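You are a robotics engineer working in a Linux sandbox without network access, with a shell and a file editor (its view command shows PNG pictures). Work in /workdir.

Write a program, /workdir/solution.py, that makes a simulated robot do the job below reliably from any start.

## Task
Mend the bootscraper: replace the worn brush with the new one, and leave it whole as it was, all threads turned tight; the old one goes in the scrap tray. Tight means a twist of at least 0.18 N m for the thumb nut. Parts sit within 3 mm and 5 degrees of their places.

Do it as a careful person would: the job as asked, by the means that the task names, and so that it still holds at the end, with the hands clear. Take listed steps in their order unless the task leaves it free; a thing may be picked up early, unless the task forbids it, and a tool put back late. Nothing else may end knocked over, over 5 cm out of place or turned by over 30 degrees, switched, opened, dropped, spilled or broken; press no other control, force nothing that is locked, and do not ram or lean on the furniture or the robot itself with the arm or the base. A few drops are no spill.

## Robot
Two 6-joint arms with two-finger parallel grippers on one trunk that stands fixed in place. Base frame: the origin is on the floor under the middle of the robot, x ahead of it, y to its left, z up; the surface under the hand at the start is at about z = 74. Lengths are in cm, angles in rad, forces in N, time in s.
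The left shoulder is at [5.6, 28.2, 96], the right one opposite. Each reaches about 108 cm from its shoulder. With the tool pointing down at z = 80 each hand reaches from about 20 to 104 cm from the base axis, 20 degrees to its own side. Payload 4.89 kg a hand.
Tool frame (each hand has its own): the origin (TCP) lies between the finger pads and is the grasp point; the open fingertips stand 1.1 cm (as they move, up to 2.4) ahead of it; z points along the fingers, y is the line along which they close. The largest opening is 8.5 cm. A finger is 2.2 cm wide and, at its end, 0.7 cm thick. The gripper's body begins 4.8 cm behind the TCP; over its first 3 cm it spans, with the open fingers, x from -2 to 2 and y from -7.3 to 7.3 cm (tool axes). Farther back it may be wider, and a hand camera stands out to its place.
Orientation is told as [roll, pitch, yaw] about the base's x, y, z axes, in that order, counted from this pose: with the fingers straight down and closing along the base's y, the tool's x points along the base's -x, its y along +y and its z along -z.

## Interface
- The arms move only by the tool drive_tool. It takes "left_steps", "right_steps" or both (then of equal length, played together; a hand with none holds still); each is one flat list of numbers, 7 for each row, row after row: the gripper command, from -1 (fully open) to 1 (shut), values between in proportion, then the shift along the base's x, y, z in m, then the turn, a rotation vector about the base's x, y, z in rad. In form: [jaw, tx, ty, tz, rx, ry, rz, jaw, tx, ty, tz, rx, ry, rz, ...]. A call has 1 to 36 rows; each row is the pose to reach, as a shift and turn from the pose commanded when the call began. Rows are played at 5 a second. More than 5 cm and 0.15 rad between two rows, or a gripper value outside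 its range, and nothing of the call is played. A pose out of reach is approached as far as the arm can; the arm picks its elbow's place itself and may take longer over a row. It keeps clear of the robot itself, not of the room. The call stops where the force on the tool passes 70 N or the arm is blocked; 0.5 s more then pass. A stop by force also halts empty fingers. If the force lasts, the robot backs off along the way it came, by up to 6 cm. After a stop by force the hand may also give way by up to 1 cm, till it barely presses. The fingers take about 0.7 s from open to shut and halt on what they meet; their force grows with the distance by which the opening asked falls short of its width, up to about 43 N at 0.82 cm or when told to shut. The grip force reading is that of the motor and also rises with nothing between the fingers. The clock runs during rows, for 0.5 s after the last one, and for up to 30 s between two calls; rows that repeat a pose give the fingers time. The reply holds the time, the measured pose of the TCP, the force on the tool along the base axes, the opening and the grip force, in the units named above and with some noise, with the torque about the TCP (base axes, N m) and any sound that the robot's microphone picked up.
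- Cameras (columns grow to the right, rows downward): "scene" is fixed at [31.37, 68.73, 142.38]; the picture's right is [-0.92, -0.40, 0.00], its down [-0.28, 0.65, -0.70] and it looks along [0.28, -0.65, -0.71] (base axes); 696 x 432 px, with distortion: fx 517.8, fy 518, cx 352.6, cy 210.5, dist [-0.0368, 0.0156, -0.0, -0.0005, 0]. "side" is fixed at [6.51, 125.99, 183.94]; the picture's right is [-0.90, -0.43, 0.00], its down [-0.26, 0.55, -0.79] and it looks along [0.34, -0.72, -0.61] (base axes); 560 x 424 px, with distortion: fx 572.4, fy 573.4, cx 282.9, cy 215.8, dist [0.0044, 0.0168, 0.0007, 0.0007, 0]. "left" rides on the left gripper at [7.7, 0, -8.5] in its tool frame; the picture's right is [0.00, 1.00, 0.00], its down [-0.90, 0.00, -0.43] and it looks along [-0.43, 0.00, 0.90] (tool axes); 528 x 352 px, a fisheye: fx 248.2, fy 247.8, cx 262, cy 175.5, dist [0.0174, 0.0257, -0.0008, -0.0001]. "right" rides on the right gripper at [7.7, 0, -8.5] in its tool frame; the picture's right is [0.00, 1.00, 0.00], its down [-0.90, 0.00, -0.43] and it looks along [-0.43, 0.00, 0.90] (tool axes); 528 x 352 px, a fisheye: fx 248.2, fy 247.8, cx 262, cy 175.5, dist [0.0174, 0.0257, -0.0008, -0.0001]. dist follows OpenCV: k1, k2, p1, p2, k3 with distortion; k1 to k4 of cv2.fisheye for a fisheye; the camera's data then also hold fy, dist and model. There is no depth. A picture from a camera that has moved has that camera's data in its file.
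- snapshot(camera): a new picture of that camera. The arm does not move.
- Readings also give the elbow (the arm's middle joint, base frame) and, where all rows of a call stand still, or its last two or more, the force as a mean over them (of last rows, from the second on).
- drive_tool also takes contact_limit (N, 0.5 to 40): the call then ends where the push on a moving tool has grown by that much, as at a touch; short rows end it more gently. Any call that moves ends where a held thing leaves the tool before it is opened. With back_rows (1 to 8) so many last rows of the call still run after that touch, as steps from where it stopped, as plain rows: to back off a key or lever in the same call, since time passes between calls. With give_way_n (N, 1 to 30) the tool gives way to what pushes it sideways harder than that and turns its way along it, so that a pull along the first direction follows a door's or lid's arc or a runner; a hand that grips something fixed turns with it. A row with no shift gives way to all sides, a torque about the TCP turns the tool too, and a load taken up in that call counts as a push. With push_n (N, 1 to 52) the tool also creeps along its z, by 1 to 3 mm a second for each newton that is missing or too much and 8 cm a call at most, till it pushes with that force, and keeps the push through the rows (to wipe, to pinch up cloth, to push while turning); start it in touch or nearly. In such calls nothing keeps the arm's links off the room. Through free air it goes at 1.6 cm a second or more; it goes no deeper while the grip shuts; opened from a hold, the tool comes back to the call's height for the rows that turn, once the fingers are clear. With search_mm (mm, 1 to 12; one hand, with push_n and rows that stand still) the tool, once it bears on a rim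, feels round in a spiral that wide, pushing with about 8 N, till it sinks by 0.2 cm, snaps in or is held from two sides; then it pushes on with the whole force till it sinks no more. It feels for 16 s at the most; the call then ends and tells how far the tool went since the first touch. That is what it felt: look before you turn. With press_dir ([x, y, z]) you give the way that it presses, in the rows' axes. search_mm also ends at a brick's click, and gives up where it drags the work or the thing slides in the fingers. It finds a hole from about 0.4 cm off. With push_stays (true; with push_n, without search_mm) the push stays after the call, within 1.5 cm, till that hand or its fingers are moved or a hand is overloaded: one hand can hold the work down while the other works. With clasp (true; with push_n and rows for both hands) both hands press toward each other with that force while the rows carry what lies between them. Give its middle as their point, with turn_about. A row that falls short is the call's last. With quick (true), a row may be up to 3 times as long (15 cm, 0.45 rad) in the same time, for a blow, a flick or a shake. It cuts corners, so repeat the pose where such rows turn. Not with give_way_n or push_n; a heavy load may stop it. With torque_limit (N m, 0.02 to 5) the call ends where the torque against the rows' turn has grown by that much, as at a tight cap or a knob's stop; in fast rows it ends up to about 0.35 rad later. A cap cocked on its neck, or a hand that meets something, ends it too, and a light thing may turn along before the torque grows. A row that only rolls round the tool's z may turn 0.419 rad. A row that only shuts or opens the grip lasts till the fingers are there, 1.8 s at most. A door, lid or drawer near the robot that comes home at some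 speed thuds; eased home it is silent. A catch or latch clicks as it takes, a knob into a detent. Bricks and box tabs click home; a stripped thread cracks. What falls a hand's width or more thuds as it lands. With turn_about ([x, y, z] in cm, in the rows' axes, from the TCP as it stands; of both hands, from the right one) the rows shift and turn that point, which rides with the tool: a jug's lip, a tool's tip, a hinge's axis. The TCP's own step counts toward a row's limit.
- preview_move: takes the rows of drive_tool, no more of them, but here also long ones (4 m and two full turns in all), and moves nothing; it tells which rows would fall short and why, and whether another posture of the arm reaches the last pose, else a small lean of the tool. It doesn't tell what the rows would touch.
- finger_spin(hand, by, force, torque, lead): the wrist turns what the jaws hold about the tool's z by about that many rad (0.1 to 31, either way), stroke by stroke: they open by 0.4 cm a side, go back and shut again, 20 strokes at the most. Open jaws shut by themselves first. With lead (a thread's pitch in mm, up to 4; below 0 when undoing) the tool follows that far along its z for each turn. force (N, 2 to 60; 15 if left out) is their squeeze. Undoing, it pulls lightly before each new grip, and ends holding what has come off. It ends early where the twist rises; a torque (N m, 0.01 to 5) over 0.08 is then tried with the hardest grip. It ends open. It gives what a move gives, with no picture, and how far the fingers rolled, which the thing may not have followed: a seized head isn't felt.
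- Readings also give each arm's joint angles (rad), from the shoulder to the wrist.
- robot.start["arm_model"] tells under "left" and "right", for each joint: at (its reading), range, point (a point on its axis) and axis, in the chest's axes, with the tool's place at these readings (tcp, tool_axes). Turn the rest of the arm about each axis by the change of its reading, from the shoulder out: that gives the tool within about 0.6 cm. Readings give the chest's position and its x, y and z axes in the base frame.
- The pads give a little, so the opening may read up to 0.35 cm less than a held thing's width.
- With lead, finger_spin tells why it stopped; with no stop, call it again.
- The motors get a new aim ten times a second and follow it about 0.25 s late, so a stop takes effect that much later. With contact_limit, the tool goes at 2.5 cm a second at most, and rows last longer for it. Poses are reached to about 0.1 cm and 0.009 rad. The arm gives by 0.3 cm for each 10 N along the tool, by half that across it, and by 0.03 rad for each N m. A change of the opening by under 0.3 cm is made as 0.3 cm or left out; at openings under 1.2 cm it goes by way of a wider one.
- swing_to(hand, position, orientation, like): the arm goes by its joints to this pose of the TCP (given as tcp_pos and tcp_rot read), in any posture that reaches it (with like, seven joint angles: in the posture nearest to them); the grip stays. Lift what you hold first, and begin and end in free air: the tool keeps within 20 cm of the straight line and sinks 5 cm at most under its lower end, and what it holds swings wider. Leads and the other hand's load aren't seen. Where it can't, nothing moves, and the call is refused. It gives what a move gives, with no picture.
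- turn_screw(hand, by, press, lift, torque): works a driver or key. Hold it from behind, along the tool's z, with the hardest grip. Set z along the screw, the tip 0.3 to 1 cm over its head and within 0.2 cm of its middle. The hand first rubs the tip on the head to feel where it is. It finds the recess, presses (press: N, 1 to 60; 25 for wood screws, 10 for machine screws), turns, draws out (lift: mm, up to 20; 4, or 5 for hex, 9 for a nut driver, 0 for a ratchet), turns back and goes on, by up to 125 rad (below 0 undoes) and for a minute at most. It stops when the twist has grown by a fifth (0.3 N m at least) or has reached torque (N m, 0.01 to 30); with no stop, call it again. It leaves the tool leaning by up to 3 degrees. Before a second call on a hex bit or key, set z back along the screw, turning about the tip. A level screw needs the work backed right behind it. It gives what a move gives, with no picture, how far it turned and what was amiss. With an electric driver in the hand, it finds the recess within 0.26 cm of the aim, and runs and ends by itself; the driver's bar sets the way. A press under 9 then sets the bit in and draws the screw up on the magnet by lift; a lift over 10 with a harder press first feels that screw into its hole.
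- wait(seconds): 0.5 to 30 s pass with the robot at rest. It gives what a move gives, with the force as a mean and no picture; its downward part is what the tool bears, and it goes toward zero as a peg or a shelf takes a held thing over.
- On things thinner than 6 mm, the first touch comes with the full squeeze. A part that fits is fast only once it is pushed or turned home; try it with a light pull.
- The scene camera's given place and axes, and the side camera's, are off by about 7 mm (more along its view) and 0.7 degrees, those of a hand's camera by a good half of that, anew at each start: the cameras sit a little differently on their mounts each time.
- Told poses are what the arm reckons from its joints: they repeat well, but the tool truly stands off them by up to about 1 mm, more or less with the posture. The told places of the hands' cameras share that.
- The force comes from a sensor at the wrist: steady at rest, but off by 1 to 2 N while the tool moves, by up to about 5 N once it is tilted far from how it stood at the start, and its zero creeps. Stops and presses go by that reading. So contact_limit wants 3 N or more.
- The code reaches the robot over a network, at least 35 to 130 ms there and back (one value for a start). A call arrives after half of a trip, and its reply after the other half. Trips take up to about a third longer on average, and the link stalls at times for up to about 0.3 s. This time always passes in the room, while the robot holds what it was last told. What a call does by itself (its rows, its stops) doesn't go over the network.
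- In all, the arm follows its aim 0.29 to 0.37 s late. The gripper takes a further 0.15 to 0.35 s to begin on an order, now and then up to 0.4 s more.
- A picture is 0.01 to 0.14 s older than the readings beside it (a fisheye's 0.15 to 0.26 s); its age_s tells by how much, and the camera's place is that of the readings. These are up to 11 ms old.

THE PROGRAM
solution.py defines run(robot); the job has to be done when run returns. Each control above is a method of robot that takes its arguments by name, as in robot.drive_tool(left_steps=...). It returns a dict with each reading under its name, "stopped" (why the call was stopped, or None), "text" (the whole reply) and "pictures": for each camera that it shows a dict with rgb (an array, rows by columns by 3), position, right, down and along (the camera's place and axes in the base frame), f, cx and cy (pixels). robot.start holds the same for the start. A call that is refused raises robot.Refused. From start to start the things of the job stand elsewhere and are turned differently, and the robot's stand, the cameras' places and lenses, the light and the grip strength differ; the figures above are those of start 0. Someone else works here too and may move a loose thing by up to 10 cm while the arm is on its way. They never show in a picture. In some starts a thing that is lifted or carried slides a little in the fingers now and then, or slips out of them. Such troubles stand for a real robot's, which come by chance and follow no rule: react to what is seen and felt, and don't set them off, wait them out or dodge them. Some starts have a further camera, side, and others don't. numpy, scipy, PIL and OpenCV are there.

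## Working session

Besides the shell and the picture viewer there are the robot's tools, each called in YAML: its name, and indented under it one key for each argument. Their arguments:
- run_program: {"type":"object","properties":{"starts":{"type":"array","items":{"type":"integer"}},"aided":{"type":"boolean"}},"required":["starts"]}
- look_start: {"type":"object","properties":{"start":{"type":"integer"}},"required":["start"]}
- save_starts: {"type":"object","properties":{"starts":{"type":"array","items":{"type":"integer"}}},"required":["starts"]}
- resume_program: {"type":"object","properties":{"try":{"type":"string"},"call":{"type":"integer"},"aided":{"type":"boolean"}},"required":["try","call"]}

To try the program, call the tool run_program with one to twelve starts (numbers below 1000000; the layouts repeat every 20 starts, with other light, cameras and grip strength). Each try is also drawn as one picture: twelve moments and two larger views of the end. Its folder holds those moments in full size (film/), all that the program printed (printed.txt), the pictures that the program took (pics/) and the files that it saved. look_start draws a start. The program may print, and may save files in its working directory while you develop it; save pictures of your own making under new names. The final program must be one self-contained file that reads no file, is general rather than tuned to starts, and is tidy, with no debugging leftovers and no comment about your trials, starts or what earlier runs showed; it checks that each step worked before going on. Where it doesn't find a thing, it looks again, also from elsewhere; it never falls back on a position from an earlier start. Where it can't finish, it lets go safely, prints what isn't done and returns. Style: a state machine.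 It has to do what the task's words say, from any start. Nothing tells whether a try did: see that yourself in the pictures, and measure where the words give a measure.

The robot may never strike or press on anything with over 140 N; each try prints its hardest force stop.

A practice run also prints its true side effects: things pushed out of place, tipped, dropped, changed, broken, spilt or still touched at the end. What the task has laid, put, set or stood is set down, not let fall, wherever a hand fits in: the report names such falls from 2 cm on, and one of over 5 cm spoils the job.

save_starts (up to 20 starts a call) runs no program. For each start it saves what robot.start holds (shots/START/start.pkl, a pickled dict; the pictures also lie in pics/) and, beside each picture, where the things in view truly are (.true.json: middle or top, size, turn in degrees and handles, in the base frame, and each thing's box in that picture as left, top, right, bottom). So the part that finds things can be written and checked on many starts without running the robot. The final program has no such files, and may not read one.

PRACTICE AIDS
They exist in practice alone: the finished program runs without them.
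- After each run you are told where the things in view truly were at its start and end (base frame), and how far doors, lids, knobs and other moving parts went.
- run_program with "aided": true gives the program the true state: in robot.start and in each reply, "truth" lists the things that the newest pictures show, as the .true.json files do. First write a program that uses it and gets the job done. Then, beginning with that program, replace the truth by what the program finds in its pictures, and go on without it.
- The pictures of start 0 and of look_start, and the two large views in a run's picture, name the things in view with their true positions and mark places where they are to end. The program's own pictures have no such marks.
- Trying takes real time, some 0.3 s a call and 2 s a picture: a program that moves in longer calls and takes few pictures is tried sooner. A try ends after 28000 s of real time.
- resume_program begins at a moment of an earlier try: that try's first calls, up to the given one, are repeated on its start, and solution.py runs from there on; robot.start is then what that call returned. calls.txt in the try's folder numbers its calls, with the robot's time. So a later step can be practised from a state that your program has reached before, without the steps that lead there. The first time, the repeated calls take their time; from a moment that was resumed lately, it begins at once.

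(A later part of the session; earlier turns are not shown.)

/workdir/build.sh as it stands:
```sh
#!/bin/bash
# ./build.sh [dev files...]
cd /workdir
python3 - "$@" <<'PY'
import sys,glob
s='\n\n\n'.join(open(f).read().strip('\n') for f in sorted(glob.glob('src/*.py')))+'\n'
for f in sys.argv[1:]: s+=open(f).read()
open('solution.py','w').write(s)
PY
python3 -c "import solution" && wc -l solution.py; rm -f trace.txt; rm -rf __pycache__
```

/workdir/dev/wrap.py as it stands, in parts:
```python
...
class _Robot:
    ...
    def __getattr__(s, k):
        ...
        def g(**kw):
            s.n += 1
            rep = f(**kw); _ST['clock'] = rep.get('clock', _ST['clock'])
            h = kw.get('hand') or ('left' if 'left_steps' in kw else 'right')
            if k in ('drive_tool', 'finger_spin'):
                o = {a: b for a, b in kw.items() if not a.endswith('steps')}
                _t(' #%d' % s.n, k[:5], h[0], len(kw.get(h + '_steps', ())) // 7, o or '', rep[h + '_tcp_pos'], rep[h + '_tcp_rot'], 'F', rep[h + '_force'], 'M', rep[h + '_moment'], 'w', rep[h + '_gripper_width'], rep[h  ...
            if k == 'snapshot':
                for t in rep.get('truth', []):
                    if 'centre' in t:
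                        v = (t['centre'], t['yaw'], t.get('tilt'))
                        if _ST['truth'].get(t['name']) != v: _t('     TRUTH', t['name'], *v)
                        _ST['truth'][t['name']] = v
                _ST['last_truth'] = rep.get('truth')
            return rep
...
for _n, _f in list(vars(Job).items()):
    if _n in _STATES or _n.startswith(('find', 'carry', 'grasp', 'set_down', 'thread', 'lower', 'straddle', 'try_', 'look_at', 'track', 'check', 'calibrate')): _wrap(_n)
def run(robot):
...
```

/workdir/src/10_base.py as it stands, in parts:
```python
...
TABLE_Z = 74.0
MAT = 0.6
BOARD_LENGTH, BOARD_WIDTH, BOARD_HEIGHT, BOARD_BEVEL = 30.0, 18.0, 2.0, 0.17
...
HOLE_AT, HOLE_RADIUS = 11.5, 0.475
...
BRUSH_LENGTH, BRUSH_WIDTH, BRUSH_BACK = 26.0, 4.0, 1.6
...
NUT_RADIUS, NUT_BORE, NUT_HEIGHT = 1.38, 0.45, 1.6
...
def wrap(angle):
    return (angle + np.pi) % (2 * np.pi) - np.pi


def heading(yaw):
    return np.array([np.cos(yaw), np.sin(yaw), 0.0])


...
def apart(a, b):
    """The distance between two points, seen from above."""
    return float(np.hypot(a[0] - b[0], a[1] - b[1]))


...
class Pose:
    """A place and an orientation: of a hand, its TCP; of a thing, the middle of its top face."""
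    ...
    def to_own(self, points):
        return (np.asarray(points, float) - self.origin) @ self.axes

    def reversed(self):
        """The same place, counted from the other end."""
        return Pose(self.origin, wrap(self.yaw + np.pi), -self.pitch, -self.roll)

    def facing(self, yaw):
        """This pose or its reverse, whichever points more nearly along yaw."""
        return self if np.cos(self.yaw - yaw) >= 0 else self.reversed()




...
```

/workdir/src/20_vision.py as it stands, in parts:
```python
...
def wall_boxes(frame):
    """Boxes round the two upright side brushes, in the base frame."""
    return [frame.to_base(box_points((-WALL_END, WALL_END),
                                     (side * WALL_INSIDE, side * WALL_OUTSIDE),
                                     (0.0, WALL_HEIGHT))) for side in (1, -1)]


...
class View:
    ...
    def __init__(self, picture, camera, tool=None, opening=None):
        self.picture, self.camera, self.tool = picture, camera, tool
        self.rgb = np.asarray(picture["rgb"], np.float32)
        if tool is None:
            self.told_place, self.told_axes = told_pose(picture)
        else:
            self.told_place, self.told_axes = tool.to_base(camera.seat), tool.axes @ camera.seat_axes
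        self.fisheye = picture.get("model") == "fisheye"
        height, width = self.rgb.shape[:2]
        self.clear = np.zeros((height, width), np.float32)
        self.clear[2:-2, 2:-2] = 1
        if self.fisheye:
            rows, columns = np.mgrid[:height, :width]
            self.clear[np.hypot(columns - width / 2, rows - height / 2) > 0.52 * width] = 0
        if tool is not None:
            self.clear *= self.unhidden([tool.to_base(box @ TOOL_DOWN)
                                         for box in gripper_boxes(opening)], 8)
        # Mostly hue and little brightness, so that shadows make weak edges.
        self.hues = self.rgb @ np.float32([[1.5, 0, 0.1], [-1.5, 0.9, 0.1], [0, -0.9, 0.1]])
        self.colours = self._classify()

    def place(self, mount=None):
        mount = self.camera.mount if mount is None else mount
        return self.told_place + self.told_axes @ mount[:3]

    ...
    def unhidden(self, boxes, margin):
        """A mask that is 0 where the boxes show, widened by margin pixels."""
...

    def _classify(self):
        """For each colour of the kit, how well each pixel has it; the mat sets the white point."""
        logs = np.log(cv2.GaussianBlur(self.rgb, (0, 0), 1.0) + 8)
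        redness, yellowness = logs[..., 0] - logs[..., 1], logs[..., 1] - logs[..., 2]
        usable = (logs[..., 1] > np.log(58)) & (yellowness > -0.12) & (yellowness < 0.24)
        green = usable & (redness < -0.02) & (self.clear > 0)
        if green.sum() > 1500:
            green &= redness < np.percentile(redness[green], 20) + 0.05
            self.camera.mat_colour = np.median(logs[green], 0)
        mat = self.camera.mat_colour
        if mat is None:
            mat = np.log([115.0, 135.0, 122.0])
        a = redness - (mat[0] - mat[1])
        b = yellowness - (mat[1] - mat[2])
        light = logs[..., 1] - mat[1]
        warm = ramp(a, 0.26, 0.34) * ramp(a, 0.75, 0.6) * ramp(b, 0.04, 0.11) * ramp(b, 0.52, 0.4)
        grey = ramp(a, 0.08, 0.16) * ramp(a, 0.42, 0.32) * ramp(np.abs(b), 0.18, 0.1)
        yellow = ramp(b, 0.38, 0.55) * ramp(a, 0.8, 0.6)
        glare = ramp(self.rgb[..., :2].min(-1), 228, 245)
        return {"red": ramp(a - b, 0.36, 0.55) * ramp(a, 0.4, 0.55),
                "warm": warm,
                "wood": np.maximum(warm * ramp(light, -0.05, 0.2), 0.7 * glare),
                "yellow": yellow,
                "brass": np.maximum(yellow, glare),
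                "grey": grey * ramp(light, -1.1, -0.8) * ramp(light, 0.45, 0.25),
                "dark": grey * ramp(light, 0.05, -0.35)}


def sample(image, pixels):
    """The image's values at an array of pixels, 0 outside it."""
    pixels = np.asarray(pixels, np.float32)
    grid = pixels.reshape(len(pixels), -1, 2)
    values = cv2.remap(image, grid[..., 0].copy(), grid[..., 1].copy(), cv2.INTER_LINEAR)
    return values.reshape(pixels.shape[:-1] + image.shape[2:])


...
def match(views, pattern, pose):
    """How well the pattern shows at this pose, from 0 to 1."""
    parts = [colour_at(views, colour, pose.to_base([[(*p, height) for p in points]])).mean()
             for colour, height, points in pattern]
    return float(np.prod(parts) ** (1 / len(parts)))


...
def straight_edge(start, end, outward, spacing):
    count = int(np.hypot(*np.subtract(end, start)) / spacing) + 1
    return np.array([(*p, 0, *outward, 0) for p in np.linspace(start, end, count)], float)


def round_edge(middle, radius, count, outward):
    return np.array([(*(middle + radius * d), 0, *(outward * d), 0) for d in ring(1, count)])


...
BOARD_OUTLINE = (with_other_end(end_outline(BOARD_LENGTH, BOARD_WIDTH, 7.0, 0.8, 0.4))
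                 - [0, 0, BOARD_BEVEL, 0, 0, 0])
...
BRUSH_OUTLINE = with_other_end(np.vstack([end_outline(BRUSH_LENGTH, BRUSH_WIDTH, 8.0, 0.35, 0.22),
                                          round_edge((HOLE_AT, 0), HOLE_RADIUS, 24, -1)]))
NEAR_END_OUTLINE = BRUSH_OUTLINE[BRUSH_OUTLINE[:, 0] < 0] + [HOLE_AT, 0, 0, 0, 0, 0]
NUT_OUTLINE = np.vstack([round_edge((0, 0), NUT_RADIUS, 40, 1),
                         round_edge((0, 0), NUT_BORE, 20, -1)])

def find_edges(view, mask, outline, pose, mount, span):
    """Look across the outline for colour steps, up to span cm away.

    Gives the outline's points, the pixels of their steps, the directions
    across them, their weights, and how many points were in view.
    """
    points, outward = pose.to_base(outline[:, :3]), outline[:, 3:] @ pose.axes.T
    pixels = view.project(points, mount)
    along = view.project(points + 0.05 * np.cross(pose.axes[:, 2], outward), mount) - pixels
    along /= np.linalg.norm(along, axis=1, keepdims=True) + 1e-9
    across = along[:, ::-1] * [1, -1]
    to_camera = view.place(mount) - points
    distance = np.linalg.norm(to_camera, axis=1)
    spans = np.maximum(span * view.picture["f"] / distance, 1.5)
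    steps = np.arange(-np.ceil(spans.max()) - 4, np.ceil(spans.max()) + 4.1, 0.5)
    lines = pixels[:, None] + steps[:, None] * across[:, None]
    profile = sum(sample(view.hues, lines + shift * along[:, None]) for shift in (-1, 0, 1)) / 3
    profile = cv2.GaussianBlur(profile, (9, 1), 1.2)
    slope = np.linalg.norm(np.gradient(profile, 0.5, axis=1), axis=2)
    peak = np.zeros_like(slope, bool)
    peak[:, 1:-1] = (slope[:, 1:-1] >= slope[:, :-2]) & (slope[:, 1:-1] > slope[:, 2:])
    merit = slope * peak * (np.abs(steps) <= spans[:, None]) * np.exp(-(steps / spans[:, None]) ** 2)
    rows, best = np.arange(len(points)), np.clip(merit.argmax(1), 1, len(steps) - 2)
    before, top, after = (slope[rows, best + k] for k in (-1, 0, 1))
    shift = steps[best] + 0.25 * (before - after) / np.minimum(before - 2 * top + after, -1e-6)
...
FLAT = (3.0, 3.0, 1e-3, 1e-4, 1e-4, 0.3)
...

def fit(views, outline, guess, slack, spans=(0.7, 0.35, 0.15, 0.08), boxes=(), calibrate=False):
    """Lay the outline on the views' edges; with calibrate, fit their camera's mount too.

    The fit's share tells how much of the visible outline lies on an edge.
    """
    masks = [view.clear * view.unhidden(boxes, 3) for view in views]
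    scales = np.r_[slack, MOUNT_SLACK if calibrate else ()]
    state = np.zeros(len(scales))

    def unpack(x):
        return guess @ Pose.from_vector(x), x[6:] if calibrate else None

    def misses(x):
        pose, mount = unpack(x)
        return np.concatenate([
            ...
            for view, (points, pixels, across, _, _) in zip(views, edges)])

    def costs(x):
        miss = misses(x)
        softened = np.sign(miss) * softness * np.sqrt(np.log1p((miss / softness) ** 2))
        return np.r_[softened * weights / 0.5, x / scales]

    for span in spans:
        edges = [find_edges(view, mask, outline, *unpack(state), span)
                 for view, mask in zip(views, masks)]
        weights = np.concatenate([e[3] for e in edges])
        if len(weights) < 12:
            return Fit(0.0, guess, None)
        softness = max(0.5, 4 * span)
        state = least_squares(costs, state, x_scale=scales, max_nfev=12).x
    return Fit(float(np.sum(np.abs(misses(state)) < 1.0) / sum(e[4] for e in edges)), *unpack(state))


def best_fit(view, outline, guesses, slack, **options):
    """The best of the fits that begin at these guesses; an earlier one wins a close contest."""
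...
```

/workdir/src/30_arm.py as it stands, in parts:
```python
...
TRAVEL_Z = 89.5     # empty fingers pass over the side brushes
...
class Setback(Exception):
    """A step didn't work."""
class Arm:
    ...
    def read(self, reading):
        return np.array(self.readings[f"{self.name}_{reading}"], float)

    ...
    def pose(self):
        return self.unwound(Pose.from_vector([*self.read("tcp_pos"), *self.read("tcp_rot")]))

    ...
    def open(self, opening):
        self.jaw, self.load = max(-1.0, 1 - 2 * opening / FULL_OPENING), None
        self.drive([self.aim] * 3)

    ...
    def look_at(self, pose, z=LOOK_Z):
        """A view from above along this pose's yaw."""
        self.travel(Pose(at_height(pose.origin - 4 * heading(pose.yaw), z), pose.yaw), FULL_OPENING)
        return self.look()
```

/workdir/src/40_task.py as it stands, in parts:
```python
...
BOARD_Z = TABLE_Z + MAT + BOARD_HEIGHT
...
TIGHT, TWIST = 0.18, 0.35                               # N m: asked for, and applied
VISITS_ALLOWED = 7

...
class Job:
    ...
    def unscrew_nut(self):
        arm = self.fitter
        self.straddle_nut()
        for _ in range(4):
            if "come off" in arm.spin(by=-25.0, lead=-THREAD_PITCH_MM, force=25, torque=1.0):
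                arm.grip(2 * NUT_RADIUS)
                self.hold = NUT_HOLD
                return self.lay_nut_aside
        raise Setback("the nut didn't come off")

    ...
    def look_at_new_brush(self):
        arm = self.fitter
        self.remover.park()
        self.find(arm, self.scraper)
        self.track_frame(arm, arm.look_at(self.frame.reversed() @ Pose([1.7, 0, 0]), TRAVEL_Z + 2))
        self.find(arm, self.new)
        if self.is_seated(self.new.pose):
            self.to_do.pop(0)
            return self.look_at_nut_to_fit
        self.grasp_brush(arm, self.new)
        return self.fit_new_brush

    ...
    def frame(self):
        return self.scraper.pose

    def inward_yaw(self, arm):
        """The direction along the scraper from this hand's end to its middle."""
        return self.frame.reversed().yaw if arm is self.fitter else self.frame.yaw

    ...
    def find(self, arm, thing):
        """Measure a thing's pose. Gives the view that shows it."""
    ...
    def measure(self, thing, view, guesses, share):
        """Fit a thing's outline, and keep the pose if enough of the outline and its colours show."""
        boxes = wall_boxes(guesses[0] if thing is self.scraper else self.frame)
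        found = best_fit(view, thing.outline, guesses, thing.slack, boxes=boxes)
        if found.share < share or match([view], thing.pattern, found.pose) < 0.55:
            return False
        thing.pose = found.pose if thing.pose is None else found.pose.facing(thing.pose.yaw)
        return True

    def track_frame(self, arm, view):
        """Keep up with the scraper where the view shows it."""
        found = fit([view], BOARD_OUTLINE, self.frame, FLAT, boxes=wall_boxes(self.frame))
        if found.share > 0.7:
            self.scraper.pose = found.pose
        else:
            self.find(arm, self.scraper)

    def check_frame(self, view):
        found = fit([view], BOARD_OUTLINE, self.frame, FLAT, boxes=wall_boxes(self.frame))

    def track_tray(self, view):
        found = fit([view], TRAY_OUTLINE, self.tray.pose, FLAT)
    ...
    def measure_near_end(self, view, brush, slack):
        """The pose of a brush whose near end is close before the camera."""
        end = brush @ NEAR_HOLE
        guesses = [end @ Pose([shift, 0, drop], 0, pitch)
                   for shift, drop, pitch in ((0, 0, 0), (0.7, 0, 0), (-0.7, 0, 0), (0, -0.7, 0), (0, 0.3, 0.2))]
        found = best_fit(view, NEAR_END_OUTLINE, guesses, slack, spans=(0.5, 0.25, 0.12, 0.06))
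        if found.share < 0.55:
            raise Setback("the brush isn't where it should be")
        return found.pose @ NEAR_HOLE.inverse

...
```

```bash
cd /workdir && python3 - <<'EOF'
import re
p='src/20_vision.py'; s=open(p).read()
s=s.replace('''        # Mostly hue and little brightness, so that shadows make weak edges.
        self.hues = self.rgb @ np.float32([[1.5, 0, 0.1], [-1.5, 0.9, 0.1], [0, -0.9, 0.1]])
''','')
s=s.replace('''    def _classify(self):''','''    def hues(self, shade):
        """The picture as two hue channels and its brightness, which counts by shade."""
        return self.rgb @ np.float32([[1.5, 0, shade], [-1.5, 0.9, shade], [0, -0.9, shade]])

    def _classify(self):''')
s=s.replace('def find_edges(view, mask, outline,','def find_edges(view, hues, mask, outline,').replace('sample(view.hues, lines','sample(hues, lines')
s=s.replace('''def fit(views, outline, guess, slack, spans=(0.7, 0.35, 0.15, 0.08), boxes=(), calibrate=False):
    """Lay the outline on the views' edges; with calibrate, fit their camera's mount too.

''','''def fit(views, outline, guess, slack, spans=(0.7, 0.35, 0.15, 0.08), boxes=(), calibrate=False, shade=0.1):
    """Lay the outline on the views' edges; with calibrate, fit their camera's mount too.

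    With little shade, shadows make weak edges, but so do the edges between a thing's own faces.
''')
s=s.replace('''    masks = [view.clear * view.unhidden(boxes, 3) for view in views]
''','''    images = [(view, view.hues(shade), view.clear * view.unhidden(boxes, 3)) for view in views]
''')
s=s.replace('''        edges = [find_edges(view, mask, outline, *unpack(state), span)
                 for view, mask in zip(views, masks)]
''','''        edges = [find_edges(*image, outline, *unpack(state), span) for image in images]
''')
s=s.replace('''NEAR_END_OUTLINE = BRUSH_OUTLINE[BRUSH_OUTLINE[:, 0] < 0] + [HOLE_AT, 0, 0, 0, 0, 0]
''','''# The end of a brush, about the middle of its hole: without and with the two edges of its end face.
NEAR_HOLE_OUTLINE = np.vstack([round_edge((0, 0), HOLE_RADIUS, 28, -1),
                               *(straight_edge((-1.15, 2 * side), (3.5, 2 * side), (0, side), 0.12)
                                 for side in (1, -1))])
END_EDGE = straight_edge((-1.5, -1.65), (-1.5, 1.65), (-1, 0), 0.22)
NEAR_END_OUTLINE = np.vstack([NEAR_HOLE_OUTLINE, END_EDGE, END_EDGE - [0, 0, BRUSH_BACK, 0, 0, 0]])
''')
open(p,'w').write(s)

p='src/40_task.py'; s=open(p).read()
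s=s.replace('''        found = best_fit(view, NEAR_END_OUTLINE, guesses, slack, spans=(0.5, 0.25, 0.12, 0.06))
        if found.share < 0.55:
''','''        rough = [fit([view], NEAR_HOLE_OUTLINE, guess, np.minimum(slack, (1, 1, 1, 1, 0.03, 1)),
                     spans=(0.5, 0.25), shade=0.35).pose for guess in guesses]
        found = best_fit(view, NEAR_END_OUTLINE, rough, slack, spans=(0.15, 0.08, 0.06), shade=0.35)
        if found.share < 0.55:
''')
s=s.replace('''        for _ in range(4):
            if "come off"''','''        for _ in range(SPINS_ALLOWED):
            if "come off"''').replace('''        for _ in range(4):
            if "torque asked"''','''        for _ in range(SPINS_ALLOWED):
            if "torque asked"''')
s=s.replace("VISITS_ALLOWED = 7","VISITS_ALLOWED, SPINS_ALLOWED = 7, 9")
# scraper: colour only before calibration
s=s.replace('''        boxes = wall_boxes(guesses[0] if thing is self.scraper else self.frame)
        found = best_fit(view, thing.outline, guesses, thing.slack, boxes=boxes)
        if found.share < share or match([view], thing.pattern, found.pose) < 0.55:
            return False
        thing.pose = found.pose if thing.pose is None else found.pose.facing(thing.pose.yaw)
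        return True
''','''        boxes = wall_boxes(guesses[0] if thing is self.scraper else self.frame)
        found = best_fit(view, thing.outline, guesses, thing.slack, boxes=boxes,
                         calibrate=not view.camera.mount.any())
        if found.share < share or match([view], thing.pattern, found.pose) < 0.55:
            return False
        thing.pose = found.pose if thing.pose is None else found.pose.facing(thing.pose.yaw)
        if thing is self.nut:
            thing.pose = self.nut_on_support(view)
        return True

    def nut_on_support(self, view):
        """From afar the nut's height is unsure: move it along the line of sight onto what bears it."""
        ray = self.nut.pose.origin - view.place()
        for z, length, width in ((BOARD_Z + BRUSH_BACK, BRUSH_LENGTH, BRUSH_WIDTH),
                                 (BOARD_Z, BOARD_LENGTH, BOARD_WIDTH), (TABLE_Z + MAT, np.inf, np.inf)):
            top = view.place() + ray * (z + NUT_HEIGHT - view.place()[2]) / ray[2]
            if np.all(np.abs(self.frame.to_own(top)[:2]) < (length / 2, width / 2)):
                return Pose(top, self.nut.pose.yaw)
''')
s=s.replace('''        found = fit([view], BOARD_OUTLINE, self.frame, FLAT, boxes=wall_boxes(self.frame))
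        if found.share > 0.7:
            self.scraper.pose = found.pose
        else:
            self.find(arm, self.scraper)
''','''        if self.has_moved(self.scraper, view):
            self.locate_frame(arm)

    def has_moved(self, thing, view):
        found = fit([view], thing.outline, thing.pose, FLAT, boxes=wall_boxes(self.frame))
        return found.share < 0.6 or apart(found.pose.origin, thing.pose.origin) > 0.4

    def locate_frame(self, arm):
        self.find(arm, self.scraper)
        view = arm.look_at(Pose(self.frame.origin + 1.7 * heading(self.inward_yaw(arm)), self.inward_yaw(arm)),
                           TRAVEL_Z + 2)
        if not self.measure(self.scraper, view, [self.frame], 0.85):
            raise Setback("the scraper isn't where it was seen")
''')
s=s.replace('''        self.find(arm, self.scraper)
        self.track_frame(arm, arm.look_at(self.frame.reversed() @ Pose([1.7, 0, 0]), TRAVEL_Z + 2))
        self.find(arm, self.new)''','''        self.locate_frame(arm)
        self.find(arm, self.new)''')
open(p,'w').write(s)

p='dev/wrap.py'; s=open(p).read()
s=s.replace("not a.startswith(('left_', 'right_', 'chest'))","not a.startswith(('left', 'right', 'chest'))")
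s=s.replace("rep['stopped'] or ''","(rep['stopped'] or '')[:110]")
s=s.replace("('find', 'carry',","('find', 'locate', 'carry',")
open(p,'w').write(s)
EOF
./build.sh dev/wrap.py
```

```text
1227 solution.py
```

run_program:
  starts: [0,1,2,3,4,5,6,7,8,9,10,17]
  aided: true

```text
start 0: the program ran to its end; ended at 697 s after 327 calls; force stops 0; side effects: none; picture: runs/012_start0/film.png
truly, at the start (base frame, cm): scraper frame middle [60.2, 5.3, 79.8], turned -98.0 degrees; new brush middle [58.1, -24.5, 76.6], turned -123.0 degrees; thumb nut middle [58.6, -6.1, 79.0], turned -98.0 degrees; worn brush middle [60.2, 5.3, 78.6], turned -98.0 degrees; scrap tray top [64.2, 34.0, 75.0], turned -2.0 degrees; scrap tray middle [64.2, 34.0, 75.9], turned -2.0 degrees; scraper kit board middle [63.4, 8.0, 74.3], turned -92.0 degrees
truly, at the end (base frame, cm): scraper frame middle [60.2, 5.3, 79.8], turned -98.0 degrees; new brush middle [60.2, 5.2, 78.6], turned -98.0 degrees; thumb nut middle [52.3, -6.2, 77.4], turned -97.0 degrees; worn brush middle [64.1, 34.0, 77.0], turned -2.0 degrees; scrap tray top [64.2, 34.0, 75.0], turned -2.0 degrees; scrap tray middle [64.2, 34.0, 75.9], turned -2.0 degrees
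697 Not done: the new brush isn't fitted; the nut isn't tightened on the new brush

start 1: the program ran to its end; ended at 695 s after 331 calls; force stops 0; side effects: none; picture: runs/012_start1/film.png
truly, at the start (base frame, cm): scraper frame middle [59.5, -12.2, 79.8], turned -105.0 degrees; new brush middle [60.3, -45.3, 76.6], turned 69.0 degrees; thumb nut middle [56.5, -23.3, 79.0], turned -105.0 degrees; worn brush middle [59.5, -12.2, 78.6], turned -105.0 degrees; scrap tray top [61.0, 13.5, 75.0], turned 0.0 degrees; scrap tray middle [61.0, 13.5, 75.9], turned 0.0 degrees; scraper kit board middle [61.1, -12.5, 74.3], turned -90.0 degrees; scraper leaflet middle [89.0, -5.1, 87.3], turned -93.0 degrees
truly, at the end (base frame, cm): scraper frame middle [59.5, -12.2, 79.8], turned -105.0 degrees; new brush middle [59.5, -12.3, 78.6], turned 75.0 degrees; thumb nut middle [50.4, -22.4, 77.4], turned 42.0 degrees; worn brush middle [60.9, 13.5, 77.0], turned 0.0 degrees; scrap tray top [61.0, 13.5, 75.0], turned 0.0 degrees; scrap tray middle [61.0, 13.5, 75.9], turned 0.0 degrees; scraper kit board middle [61.1, -12.5, 74.3], turned -90.0 degrees
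695 Not done: the new brush isn't fitted; the nut isn't tightened on the new brush

start 2: the program ran to its end; ended at 921 s after 330 calls; force stops 0; side effects: none; picture: runs/012_start2/film.png
truly, at the start (base frame, cm): scraper frame middle [59.0, -9.0, 79.8], turned -93.0 degrees; new brush middle [54.2, -31.1, 76.6], turned -176.0 degrees; thumb nut middle [58.4, -20.5, 79.0], turned -93.0 degrees; worn brush middle [59.0, -9.0, 78.6], turned -93.0 degrees; scrap tray top [59.9, 20.9, 75.0], turned 0.0 degrees; scrap tray middle [59.9, 20.9, 75.9], turned 0.0 degrees; scraper kit board middle [59.8, -5.1, 74.3], turned -90.0 degrees; scraper leaflet middle [90.1, -3.9, 87.3], turned -90.0 degrees
truly, at the end (base frame, cm): scraper frame middle [58.9, -9.0, 79.8], turned -93.0 degrees; new brush middle [58.9, -9.1, 78.6], turned -93.0 degrees; thumb nut middle [58.2, -20.5, 79.0], turned -107.0 degrees; worn brush middle [59.9, 20.9, 77.0], turned 0.0 degrees; scrap tray top [59.9, 20.9, 75.0], turned 0.0 degrees; scrap tray middle [59.9, 20.9, 75.9], turned 0.0 degrees
921 Done. The nut holds a twist of 0.32 N m.

start 3: the program ran to its end; ended at 907 s after 343 calls; force stops 0; side effects: none; picture: runs/012_start3/film.png
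truly, at the start (base frame, cm): scraper frame middle [58.7, -5.3, 79.8], turned -83.0 degrees; new brush middle [55.9, -30.2, 76.6], turned -174.0 degrees; thumb nut middle [60.2, -16.7, 79.0], turned -83.0 degrees; worn brush middle [58.7, -5.3, 78.6], turned -83.0 degrees; scrap tray top [56.1, 24.0, 75.0], turned 2.0 degrees; scrap tray middle [56.1, 24.0, 75.9], turned 2.0 degrees; scraper leaflet middle [88.3, -11.7, 87.3], turned -95.0 degrees; scraper kit board middle [56.9, -2.0, 74.3], turned -88.0 degrees
truly, at the end (base frame, cm): scraper frame middle [58.7, -5.3, 79.8], turned -83.0 degrees; new brush middle [58.7, -5.2, 78.6], turned -83.0 degrees; thumb nut middle [60.2, -16.7, 79.0], turned 20.0 degrees; worn brush middle [56.0, 24.0, 77.0], turned 2.0 degrees; scrap tray top [56.1, 24.0, 75.0], turned 2.0 degrees; scrap tray middle [56.1, 24.0, 75.9], turned 2.0 degrees
907 Done. The nut holds a twist of 0.28 N m.

start 4: the program ran to its end; ended at 843 s after 264 calls; force stops 0; side effects: none; picture: runs/012_start4/film.png
truly, at the start (base frame, cm): scraper frame middle [63.1, 0.4, 79.8], turned -81.0 degrees; new brush middle [59.6, -21.3, 76.6], turned 0.0 degrees; thumb nut middle [65.0, -11.0, 79.0], turned -81.0 degrees; worn brush middle [63.1, 0.4, 78.6], turned -81.0 degrees; scrap tray top [64.5, 27.8, 75.0], turned -1.0 degrees; scrap tray middle [64.5, 27.8, 75.9], turned -1.0 degrees; scraper kit board middle [64.2, 1.8, 74.3], turned -91.0 degrees
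truly, at the end (base frame, cm): scraper frame middle [63.1, 0.4, 79.8], turned -81.0 degrees; new brush middle [63.2, 0.4, 78.6], turned 99.0 degrees; thumb nut middle [64.9, -11.0, 79.0], turned 52.0 degrees; worn brush middle [64.5, 27.8, 77.0], turned -1.0 degrees; scrap tray top [64.5, 27.8, 75.0], turned -1.0 degrees; scrap tray middle [64.5, 27.8, 75.9], turned -1.0 degrees
842 Done. The nut holds a twist of 0.30 N m.

start 5: the program ran to its end; ended at 537 s after 170 calls; force stops 0; side effects: none; picture: runs/012_start5/film.png
truly, at the start (base frame, cm): scraper frame middle [82.6, -6.3, 79.8], turned -85.0 degrees; new brush middle [74.5, -31.1, 76.6], turned -6.0 degrees; thumb nut middle [83.6, -17.8, 79.0], turned -85.0 degrees; worn brush middle [82.6, -6.3, 78.6], turned -85.0 degrees; scrap tray top [79.6, 17.4, 75.0], turned 0.0 degrees; scrap tray middle [79.6, 17.4, 75.9], turned 0.0 degrees; scraper kit board middle [79.5, -8.6, 74.3], turned -90.0 degrees
truly, at the end (base frame, cm): scraper frame middle [82.6, -6.3, 79.8], turned -85.0 degrees; new brush middle [74.5, -31.1, 76.6], turned -6.0 degrees; thumb nut middle [77.6, -19.3, 77.4], turned 94.0 degrees; worn brush middle [82.6, -6.3, 78.6], turned -85.0 degrees; scrap tray top [79.6, 17.4, 75.0], turned 0.0 degrees
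377 look_at_worn_brush: the left hand didn't get its grip
402 look_at_worn_brush: the left hand didn't get its grip
428 look_at_worn_brush: the left hand didn't get its grip
454 look_at_worn_brush: the left hand didn't get its grip
479 look_at_worn_brush: the left hand didn't get its grip
505 look_at_worn_brush: the left hand didn't get its grip
530 look_at_worn_brush: the left hand didn't get its grip
536 Not done: the worn brush isn't in the tray; the new brush isn't fitted; the nut isn't tightened on the new brush

start 6: the program ran to its end; ended at 708 s after 225 calls; force stops 0; side effects: none; picture: runs/012_start6/film.png
truly, at the start (base frame, cm): scraper frame middle [58.4, -6.8, 79.8], turned -81.0 degrees; new brush middle [57.1, -26.9, 76.6], turned -2.0 degrees; thumb nut middle [60.3, -18.2, 79.0], turned -81.0 degrees; worn brush middle [58.4, -6.8, 78.6], turned -81.0 degrees; scrap tray top [58.6, 24.1, 75.0], turned -2.0 degrees; scrap tray middle [58.6, 24.1, 75.9], turned -2.0 degrees; scraper leaflet middle [89.2, 7.0, 87.3], turned -100.0 degrees; scraper kit board middle [57.8, -1.9, 74.3], turned -92.0 degrees
truly, at the end (base frame, cm): scraper frame middle [58.4, -6.8, 79.8], turned -81.0 degrees; new brush middle [58.4, -6.8, 78.6], turned 99.0 degrees; thumb nut middle [60.2, -18.2, 79.0], turned 85.0 degrees; worn brush middle [58.6, 24.1, 77.0], turned -2.0 degrees; scrap tray top [58.6, 24.1, 75.0], turned -2.0 degrees; scrap tray middle [58.6, 24.1, 75.9], turned -2.0 degrees
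405 fit_new_brush: the right hand met something
408 fit_new_brush: the right hand met something
708 Done. The nut holds a twist of 0.31 N m.

start 7: the program ran to its end; ended at 683 s after 208 calls; force stops 0; side effects: none; picture: runs/012_start7/film.png
truly, at the start (base frame, cm): scraper frame middle [58.1, -6.2, 79.8], turned -92.0 degrees; new brush middle [54.1, -31.3, 76.6], turned -172.0 degrees; thumb nut middle [57.7, -17.7, 79.0], turned -92.0 degrees; worn brush middle [58.1, -6.2, 78.6], turned -92.0 degrees; scrap tray top [61.1, 25.9, 75.0], turned 0.0 degrees; scrap tray middle [61.1, 25.9, 75.9], turned 0.0 degrees; scraper kit board middle [60.9, -0.1, 74.3], turned -90.0 degrees
truly, at the end (base frame, cm): scraper frame middle [58.1, -6.2, 79.8], turned -92.0 degrees; new brush middle [58.1, -6.3, 78.6], turned -92.0 degrees; thumb nut middle [57.7, -17.7, 79.0], turned 16.0 degrees; worn brush middle [61.0, 25.8, 77.0], turned -1.0 degrees; scrap tray top [61.1, 25.9, 75.0], turned 0.0 degrees; scrap tray middle [61.1, 25.9, 75.9], turned 0.0 degrees
683 Done. The nut holds a twist of 0.25 N m.

start 8: the program ran to its end; ended at 1288 s after 675 calls; force stops 0; side effects: none; picture: runs/012_start8/film.png
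truly, at the start (base frame, cm): scraper frame middle [50.8, -14.9, 79.8], turned -90.0 degrees; new brush middle [48.9, -39.7, 76.6], turned 29.0 degrees; thumb nut middle [50.8, -26.4, 79.0], turned -90.0 degrees; worn brush middle [50.8, -14.9, 78.6], turned -90.0 degrees; scrap tray top [53.5, 13.1, 75.0], turned 2.0 degrees; scrap tray middle [53.5, 13.1, 75.9], turned 2.0 degrees; scraper kit board middle [54.6, -12.9, 74.3], turned -88.0 degrees
truly, at the end (base frame, cm): scraper frame middle [50.3, -15.3, 79.8], turned -92.0 degrees; new brush middle [50.2, -15.2, 78.6], turned -92.0 degrees; thumb nut middle [49.8, -26.8, 79.0], turned -107.0 degrees; worn brush middle [53.4, 12.9, 77.0], turned 2.0 degrees; scrap tray top [53.5, 13.0, 75.0], turned 2.0 degrees; scrap tray middle [53.5, 13.0, 75.9], turned 2.0 degrees; scraper kit board middle [54.6, -12.9, 74.3], turned -88.0 degrees
670 fit_new_brush: the stud didn't go into the hole
815 fit_new_brush: the stud didn't go into the hole
939 fit_new_brush: the stud didn't go into the hole
1288 Done. The nut holds a twist of 0.30 N m.

start 9: the program ran to its end; ended at 821 s after 151 calls; force stops 0; side effects: none; picture: runs/012_start9/film.png
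truly, at the start (base frame, cm): scraper frame middle [73.2, -3.1, 79.8], turned -92.0 degrees; new brush middle [72.4, -36.6, 76.6], turned 38.0 degrees; thumb nut middle [72.8, -14.6, 79.0], turned -92.0 degrees; worn brush middle [73.2, -3.1, 78.6], turned -92.0 degrees; scrap tray top [70.7, 19.0, 75.0], turned -3.0 degrees; scrap tray middle [70.7, 19.0, 75.9], turned -3.0 degrees; scraper kit board middle [69.5, -7.0, 74.3], turned -93.0 degrees
truly, at the end (base frame, cm): scraper frame middle [73.1, -3.1, 79.8], turned -92.0 degrees; new brush middle [73.1, -4.8, 80.2], turned 88.0 degrees; thumb nut middle [66.6, -15.3, 77.4], turned 113.0 degrees; worn brush middle [70.6, 19.0, 77.0], turned -2.0 degrees; scrap tray top [70.7, 19.0, 75.0], turned -3.0 degrees; scrap tray middle [70.7, 19.0, 75.9], turned -3.0 degrees
581 unscrew_nut: the nut didn't come off
805 fit_new_brush: the right hand met something
806 fit_new_brush: the right hand met something
807 fit_new_brush: the right hand met something
808 fit_new_brush: the right hand met something
809 fit_new_brush: the right hand met something
810 fit_new_brush: the right hand met something
811 fit_new_brush: the right hand met something
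821 Not done: the new brush isn't fitted; the nut isn't tightened on the new brush

start 10: the program ran to its end; ended at 763 s after 202 calls; force stops 0; side effects: none; picture: runs/012_start10/film.png
truly, at the start (base frame, cm): scraper frame middle [63.8, -7.1, 79.8], turned -85.0 degrees; new brush middle [65.4, -36.5, 76.6], turned -174.0 degrees; thumb nut middle [64.9, -18.5, 79.0], turned -85.0 degrees; worn brush middle [63.8, -7.1, 78.6], turned -85.0 degrees; scrap tray top [66.7, 23.8, 75.0], turned 2.0 degrees; scrap tray middle [66.7, 23.8, 75.9], turned 2.0 degrees; scraper kit board middle [67.7, -2.1, 74.3], turned -88.0 degrees
truly, at the end (base frame, cm): scraper frame middle [63.8, -7.1, 79.8], turned -85.0 degrees; new brush middle [63.9, -7.1, 78.6], turned -84.0 degrees; thumb nut middle [64.9, -18.5, 79.0], turned -118.0 degrees; worn brush middle [66.6, 23.8, 77.0], turned 2.0 degrees; scrap tray top [66.7, 23.8, 75.0], turned 2.0 degrees; scrap tray middle [66.7, 23.8, 75.9], turned 2.0 degrees
763 Done. The nut holds a twist of 0.27 N m.

start 17: the program ran to its end; ended at 705 s after 191 calls; force stops 0; side effects: none; picture: runs/012_start17/film.png
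truly, at the start (base frame, cm): scraper frame middle [74.7, 5.1, 79.8], turned -40.0 degrees; new brush middle [91.9, -18.6, 76.6], turned 59.0 degrees; thumb nut middle [83.5, -2.3, 79.0], turned -40.0 degrees; worn brush middle [74.7, 5.1, 78.6], turned -40.0 degrees; scrap tray top [59.3, 22.2, 75.0], turned 48.0 degrees; scrap tray middle [59.3, 22.2, 75.9], turned 48.0 degrees; scraper kit board middle [78.6, 4.6, 74.3], turned -42.0 degrees
truly, at the end (base frame, cm): scraper frame middle [74.7, 5.1, 79.8], turned -40.0 degrees; new brush middle [74.7, 5.0, 78.6], turned 140.0 degrees; thumb nut middle [83.5, -2.3, 79.0], turned -58.0 degrees; worn brush middle [59.4, 22.1, 77.0], turned -132.0 degrees; scrap tray top [59.3, 22.2, 75.0], turned 48.0 degrees; scrap tray middle [59.3, 22.2, 75.9], turned 48.0 degrees
705 Done. The nut holds a twist of 0.28 N m.
```

```bash
cd /workdir; ls runs | tail -13 | tr '\n' ' '; for s in 0 1; do echo "== $s"; grep -n "" runs/012_start$s/trace.txt | sed -n '/>> fit_new_brush/,$p' | grep -v "#" | cut -c1-170 | sed -n 1,48p | tail -32; done
```

```text
011_start0 012_start0 012_start1 012_start10 012_start17 012_start2 012_start3 012_start4 012_start5 012_start6 012_start7 012_start8 012_start9 == 0
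243: 410.0     fit NEAR_HOLE_OUTLINE 0.42 [58.63 -5.17 81.83 | 0.0 0.1 81.59] moved [0.24 -0.03 -0.05 | 0.0 0.2 0.00] 
244: 410.0     fit NEAR_HOLE_OUTLINE 0.50 [58.35 -7.14 81.85 | -0.0 0.0 81.65] moved [-0.34 -0.03 -0.03 | -0.0 0.2 0.06] 
245: 410.0     fit NEAR_HOLE_OUTLINE 1.00 [58.50 -6.09 81.84 | 0.0 0.4 81.58] moved [0.02 -0.03 0.66 | 0.0 0.5 -0.01] 
246: 410.0     fit NEAR_HOLE_OUTLINE 0.85 [58.50 -6.09 81.80 | 0.0 7.1 81.60] moved [0.09 -0.03 -0.37 | 0.0 -4.2 0.01] 
247: 410.0     fit NEAR_END_OUTLINE 0.99 [58.50 -6.09 81.84 | 0.0 0.5 81.61] moved [0.00 0.00 -0.00 | 0.0 0.3 0.03] 
248: 410.0   hold [8.78 -0.02 -0.94 | 0.0 0.0 0.02]
249: 410.0 > check_frame
250: 410.0     fit BOARD_OUTLINE 1.00 [60.21 5.27 76.60 | -0.0 -0.0 -98.42] moved [0.01 0.00 0.00 | -0.0 -0.0 -0.09] 
251: 410.0 > thread_on_stud right
254: 414.4 > lower_onto_pin right [60.20 5.28 78.20 | 0.0 -0.0 81.68]
257: 418.0 > set_down right [60.20 5.28 78.20 | 0.0 -0.0 81.68] 5.6
260: 422.2 >> look_at_new_brush
261: 422.2 > locate_frame right
262: 422.2 > find right scraper
265: 426.7      TRUTH new brush [60.2, 5.3, 78.6] -98.0 0
266: 426.7   look 32 right [59.61 1.33 99.00 | -0.1 0.0 81.47]
267: 426.7     fit BOARD_OUTLINE 1.00 [60.16 5.25 76.60 | -0.0 0.0 -98.40] moved [0.04 -0.04 -0.00 | -0.0 -0.0 -0.08] 
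269: 429.4   look 33 right [59.77 2.95 91.50 | -0.1 0.0 81.59]
270: 429.4     fit BOARD_OUTLINE 1.00 [60.16 5.28 76.60 | -0.0 0.0 -98.23] moved [-0.03 -0.00 -0.00 | 0.0 0.0 0.17] 
271: 429.4 > find right new brush
273: 432.0   look 34 right [59.60 1.30 98.99 | 0.0 0.0 81.99]
274: 432.0     fit BRUSH_OUTLINE 0.84 [60.15 5.18 78.37 | 0.5 -1.8 81.64] moved [-0.11 0.04 0.17 | 0.5 -1.8 -0.04] 
275: 432.0     search NEW_BRUSH_PATTERN 0.98 [60.20 5.68 77.20 | 0.0 0.0 81.00]
276: 432.0     fit BRUSH_OUTLINE 0.70 [60.25 6.03 77.74 | 0.3 2.4 81.74] moved [-0.04 -0.01 1.54 | 0.3 2.4 0.74] 
277: 432.0     fit BRUSH_OUTLINE 0.85 [60.15 5.18 78.37 | 0.5 -1.8 81.64] moved [-0.12 -0.01 0.17 | 0.5 -1.8 0.64] 
278: 432.0     fit BRUSH_OUTLINE 0.85 [60.15 5.18 78.37 | 0.5 -1.8 81.64] moved [0.47 0.02 -1.33 | 0.5 -1.8 0.64] 
279: 432.0     fit BRUSH_OUTLINE 0.64 [60.13 5.16 77.19 | 0.5 5.4 81.74] moved [-0.12 -0.02 0.99 | 0.5 5.4 0.74] 
280: 432.0     fit BRUSH_OUTLINE 0.71 [60.01 4.28 79.12 | -11.6 -2.3 81.54] moved [-0.23 -0.01 0.92 | -11.6 -2.3 0.54] 
281: 432.0     fit BRUSH_OUTLINE 0.61 [59.96 3.27 79.41 | 0.1 -7.9 81.09] moved [-0.64 -0.10 -0.29 | 0.1 -7.9 0.09] 
282: 432.0     fit BRUSH_OUTLINE 0.72 [60.15 5.21 78.41 | 0.2 -1.5 81.63] moved [-1.67 -0.04 2.21 | 0.2 -1.5 0.63] 
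283: 432.0     fit BRUSH_OUTLINE 0.68 [60.28 6.10 77.97 | 0.6 1.1 81.66] moved [0.02 0.01 -0.23 | 0.6 1.1 0.66] 
284: 432.0     fit BRUSH_OUTLINE 0.60 [60.24 4.97 79.68 | 2.8 -9.2 80.97] moved [-0.52 -0.10 -0.02 | 2.8 -9.2 -0.03] 
== 1
223: 422.4 > look_at_held_brush right new brush
224: 423.4      TRUTH new brush [59.5, -12.3, 82.0] 75.0 1
225: 423.4   look 31 right [57.21 -20.69 82.73 | 0.1 1.2 74.83]
226: 423.4     fit NEAR_HOLE_OUTLINE 1.00 [56.48 -23.30 81.85 | 0.1 0.4 74.82] moved [0.03 0.02 -0.05 | 0.0 0.4 -0.01] 
227: 423.4     fit NEAR_HOLE_OUTLINE 0.42 [56.72 -22.39 81.82 | 0.1 0.1 74.83] moved [0.27 0.03 -0.08 | -0.0 0.1 0.00] 
228: 423.4     fit NEAR_HOLE_OUTLINE 0.53 [56.21 -24.28 81.83 | 0.1 -0.7 74.82] moved [-0.29 0.02 -0.07 | 0.0 -0.6 -0.00] 
229: 423.4     fit NEAR_HOLE_OUTLINE 1.00 [56.48 -23.30 81.85 | 0.1 0.4 74.82] moved [0.03 0.02 0.65 | 0.0 0.4 -0.01] 
230: 423.4     fit NEAR_HOLE_OUTLINE 0.83 [56.48 -23.30 81.79 | 0.1 8.1 74.87] moved [0.11 0.02 -0.39 | 0.0 -3.3 0.02] 
231: 423.4     fit NEAR_END_OUTLINE 1.00 [56.48 -23.29 81.83 | 0.1 1.6 74.83] moved [0.01 0.00 -0.02 | 0.0 1.3 0.01] 
232: 423.4   hold [8.82 0.02 -1.04 | 0.0 0.4 -0.00]
233: 423.4 > check_frame
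234: 423.4     fit BOARD_OUTLINE 1.00 [59.43 -12.24 76.60 | 0.0 0.0 -104.88] moved [0.07 -0.05 0.00 | -0.0 -0.0 0.06] 
235: 423.4 > thread_on_stud right
244: 435.9 > lower_onto_pin right [59.49 -12.18 78.20 | -0.0 -0.0 75.06]
247: 439.4 > set_down right [59.49 -12.18 78.20 | -0.0 -0.0 75.06] 5.6
250: 443.9 >> look_at_new_brush
251: 443.9 > locate_frame right
252: 443.9 > find right scraper
255: 448.0      TRUTH new brush [59.5, -12.3, 78.6] 75.0 0
256: 448.0   look 32 right [58.43 -16.00 98.95 | 0.0 -0.3 74.71]
257: 448.0     fit BOARD_OUTLINE 1.00 [59.48 -12.21 76.60 | 0.0 0.0 -105.03] moved [0.03 -0.01 0.00 | 0.0 0.0 -0.09] 
259: 450.4   look 33 right [58.87 -14.43 91.49 | 0.0 -0.3 74.71]
260: 450.4     fit BOARD_OUTLINE 1.00 [59.45 -12.18 76.60 | 0.0 0.0 -104.94] moved [-0.02 -0.03 -0.00 | 0.0 0.0 0.09] 
261: 450.4 > find right new brush
263: 452.9   look 34 right [58.42 -16.01 98.98 | 0.0 -0.1 75.17]
264: 452.9     fit BRUSH_OUTLINE 0.88 [59.48 -12.25 78.37 | 0.7 -2.0 75.26] moved [-0.07 -0.00 0.17 | 0.7 -2.0 0.20] 
265: 452.9 > grasp_brush right new brush
268: 459.0   look 35 right [57.25 -20.76 82.99 | -0.2 0.1 75.23]
269: 459.0     fit NEAR_HOLE_OUTLINE 0.92 [56.54 -23.34 78.08 | 0.2 -1.8 75.56] moved [0.02 0.02 0.11 | -0.4 0.2 0.30] 
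270: 459.0     fit NEAR_HOLE_OUTLINE 0.89 [56.59 -23.19 78.07 | 1.8 -1.8 75.61] moved [-0.52 0.01 0.09 | 1.2 0.2 0.34] 
271: 459.0     fit NEAR_HOLE_OUTLINE 0.71 [56.28 -24.34 78.07 | 0.6 -1.9 75.44] moved [-0.31 0.02 0.13 | -0.1 0.1 0.18] 
272: 459.0     fit NEAR_HOLE_OUTLINE 0.92 [56.54 -23.34 78.08 | 0.2 -1.8 75.56] moved [0.02 0.02 0.80 | -0.4 0.2 0.30] 
```

```bash
cd /workdir && sed -n '/>> look_at_worn_brush/,/PRINT/p' runs/012_start5/trace.txt | head -42 | cut -c1-200
```

```text
 350.5 >> look_at_worn_brush
 350.5 > find left tray
 354.6  #69 drive l 15  [76.17, 20.23, 99.02] [0.005, -0.005, 0.092] F [-0.6, -0.7, 0.0] M [0.1, -0.09, 0.0] w 8.53 0.1  
 355.7   look 17 left [76.17 20.20 99.01 | 0.3 -0.3 5.27]
 355.7     search TRAY_PATTERN 0.85 [79.35 17.34 77.20 | 0.0 0.0 0.00]
 357.1  #72 drive l 2  [75.35, 17.3, 99.0] [-0.004, 0.0, 0.0] F [0.0, -0.1, 0.0] M [0.01, 0.02, 0.0] w 8.53 0.1  
 358.2   look 18 left [75.36 17.32 99.01 | -0.2 0.0 0.00]
 358.2     search TRAY_PATTERN 0.85 [79.35 17.34 77.20 | 0.0 0.0 0.00]
 358.2     fit TRAY_OUTLINE 0.95 [79.53 17.32 77.20 | 0.0 0.0 -0.51] moved [0.17 -0.02 0.00 | 0.0 0.0 -0.51] 
 358.2 > find left worn brush
 362.0  #75 drive l 14  [80.31, -1.26, 98.93] [0.0, 0.005, -1.475] F [-0.5, 0.6, -0.5] M [-0.08, -0.04, 0.01] w 8.53 0.1  
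 363.1   look 19 left [80.32 -1.25 98.96 | 0.0 0.2 -84.40]
 363.1     fit BRUSH_OUTLINE 0.76 [82.66 -6.15 77.30 | 0.1 7.8 94.06] moved [0.34 0.19 -0.90 | 0.1 7.8 -1.29] 
 363.1     search WORN_BRUSH_PATTERN 0.96 [82.49 -6.87 77.20 | 0.0 0.0 96.00]
 363.1     fit BRUSH_OUTLINE 0.72 [82.32 -6.57 80.05 | -2.0 -10.1 96.29] moved [0.76 0.18 3.85 | -2.0 -10.1 0.29] 
 363.1     fit BRUSH_OUTLINE 0.86 [82.28 -6.27 80.40 | -1.0 -6.5 95.99] moved [0.18 0.10 2.20 | -1.0 -6.5 -0.01] 
 363.1     fit BRUSH_OUTLINE 0.87 [82.27 -6.27 80.41 | -1.0 -6.5 95.99] moved [-0.48 0.02 0.71 | -1.0 -6.5 -0.01] 
 363.1     fit BRUSH_OUTLINE 0.75 [82.32 -6.68 80.26 | -1.3 -7.7 96.08] moved [1.45 0.20 4.06 | -1.3 -7.7 0.08] 
 363.1     fit BRUSH_OUTLINE 0.75 [82.32 -6.68 80.26 | -1.3 -7.8 96.08] moved [0.57 0.10 2.06 | -1.3 -7.8 0.08] 
 363.1     fit BRUSH_OUTLINE 0.52 [82.17 -6.34 81.60 | 7.9 -3.4 95.50] moved [0.26 0.13 1.90 | 7.9 -3.4 -0.50] 
 363.1     fit BRUSH_OUTLINE 0.74 [82.39 -6.37 79.38 | -1.7 -6.7 95.80] moved [0.15 0.09 3.18 | -1.7 -6.7 -0.20] 
 363.1     fit BRUSH_OUTLINE 0.85 [82.28 -6.17 80.21 | -1.6 -9.0 96.20] moved [-0.52 0.08 2.01 | -1.6 -9.0 0.20] 
 363.1     fit BRUSH_OUTLINE 0.67 [82.20 -4.38 79.63 | -0.3 6.2 94.31] moved [0.61 -0.10 -0.07 | -0.3 6.2 -1.69] 
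 363.1 > track_frame left
 363.1     fit BOARD_OUTLINE 0.97 [82.55 -6.32 76.60 | 0.0 0.0 -84.81] moved [-0.03 -0.04 0.00 | -0.0 0.0 0.02] 
 363.1 > grasp_brush left worn brush
 365.4  #78 drive l 4  [81.36, 2.38, 89.49] [0.003, 0.002, -1.464] F [-0.9, -0.2, 0.3] M [0.02, -0.14, 0.01] w 5.65 0.0  
 367.7  #79 drive l 5 {'contact_limit': 6} [81.44, 2.33, 86.35] [0.005, 0.002, -1.464] F [-0.6, -0.3, 0.8] M [0.04, -0.09, 0.02] w 5.65 0.0  
 368.8   look 20 left [81.44 2.33 86.37 | 0.3 0.1 -83.88]
 368.8     fit NEAR_HOLE_OUTLINE 0.60 [81.14 5.26 81.06 | 1.0 6.5 -83.83] moved [-0.09 0.07 -0.67 | -0.0 -0.0 0.17] 
 368.8     fit NEAR_HOLE_OUTLINE 0.57 [81.24 4.38 80.93 | 1.0 6.5 -84.17] moved [0.11 0.07 -0.69 | -0.0 0.0 -0.16] 
 368.8     fit NEAR_HOLE_OUTLINE 0.64 [81.10 5.78 81.03 | 0.5 6.5 -83.93] moved [0.10 0.08 -0.75 | -0.5 -0.0 0.07] 
 368.8     fit NEAR_HOLE_OUTLINE 0.60 [81.16 5.24 80.99 | 0.9 6.5 -83.92] moved [-0.06 0.08 -0.04 | -0.1 -0.0 0.09] 
 368.8     fit NEAR_HOLE_OUTLINE 0.57 [81.07 5.48 81.58 | 1.2 17.8 -83.12] moved [-0.27 0.03 -0.54 | -0.1 -0.2 0.65] 
 368.8     fit NEAR_END_OUTLINE 0.62 [81.16 5.22 80.96 | 0.9 6.4 -83.87] moved [0.06 0.01 -0.09 | -0.1 -0.1 -0.03] 
 368.8     fit NEAR_END_OUTLINE 0.46 [81.24 4.47 80.91 | 1.0 6.5 -84.11] moved [-0.09 0.01 -0.03 | 0.0 -0.0 0.06] 
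 368.8     fit NEAR_END_OUTLINE 0.63 [81.13 5.69 80.91 | 0.5 6.4 -83.89] moved [0.10 0.01 -0.11 | -0.0 -0.0 0.04] 
 368.8     fit NEAR_END_OUTLINE 0.62 [81.17 5.21 80.94 | 0.7 6.4 -83.92] moved [0.04 0.01 -0.04 | -0.1 -0.1 -0.01] 
 368.8     fit NEAR_END_OUTLINE 0.49 [81.07 5.48 81.51 | 1.0 17.7 -82.78] moved [0.03 -0.01 -0.06 | -0.3 -0.1 0.33] 
 372.9  #82 drive l 14 {'contact_limit': 5} [81.47, 2.39, 81.51] [0.005, 0.002, -1.464] F [-0.8, 0.1, 0.6] M [-0.01, -0.11, 0.02] w 5.65 0.0  
 375.3  #83 drive l 3  [81.48, 2.48, 81.52] [0.004, -0.002, -1.464] F [0.1, -0.4, -0.2] M [0.05, 0.01, 0.02] w 0.0 28.2  
 377.2  #84 drive l 3  [81.48, 2.48, 81.52] [0.004, -0.002, -1.464] F [0.0, -0.6, 0.1] M [0.09, 0.0, 0.01] w 5.51 0.1  
```

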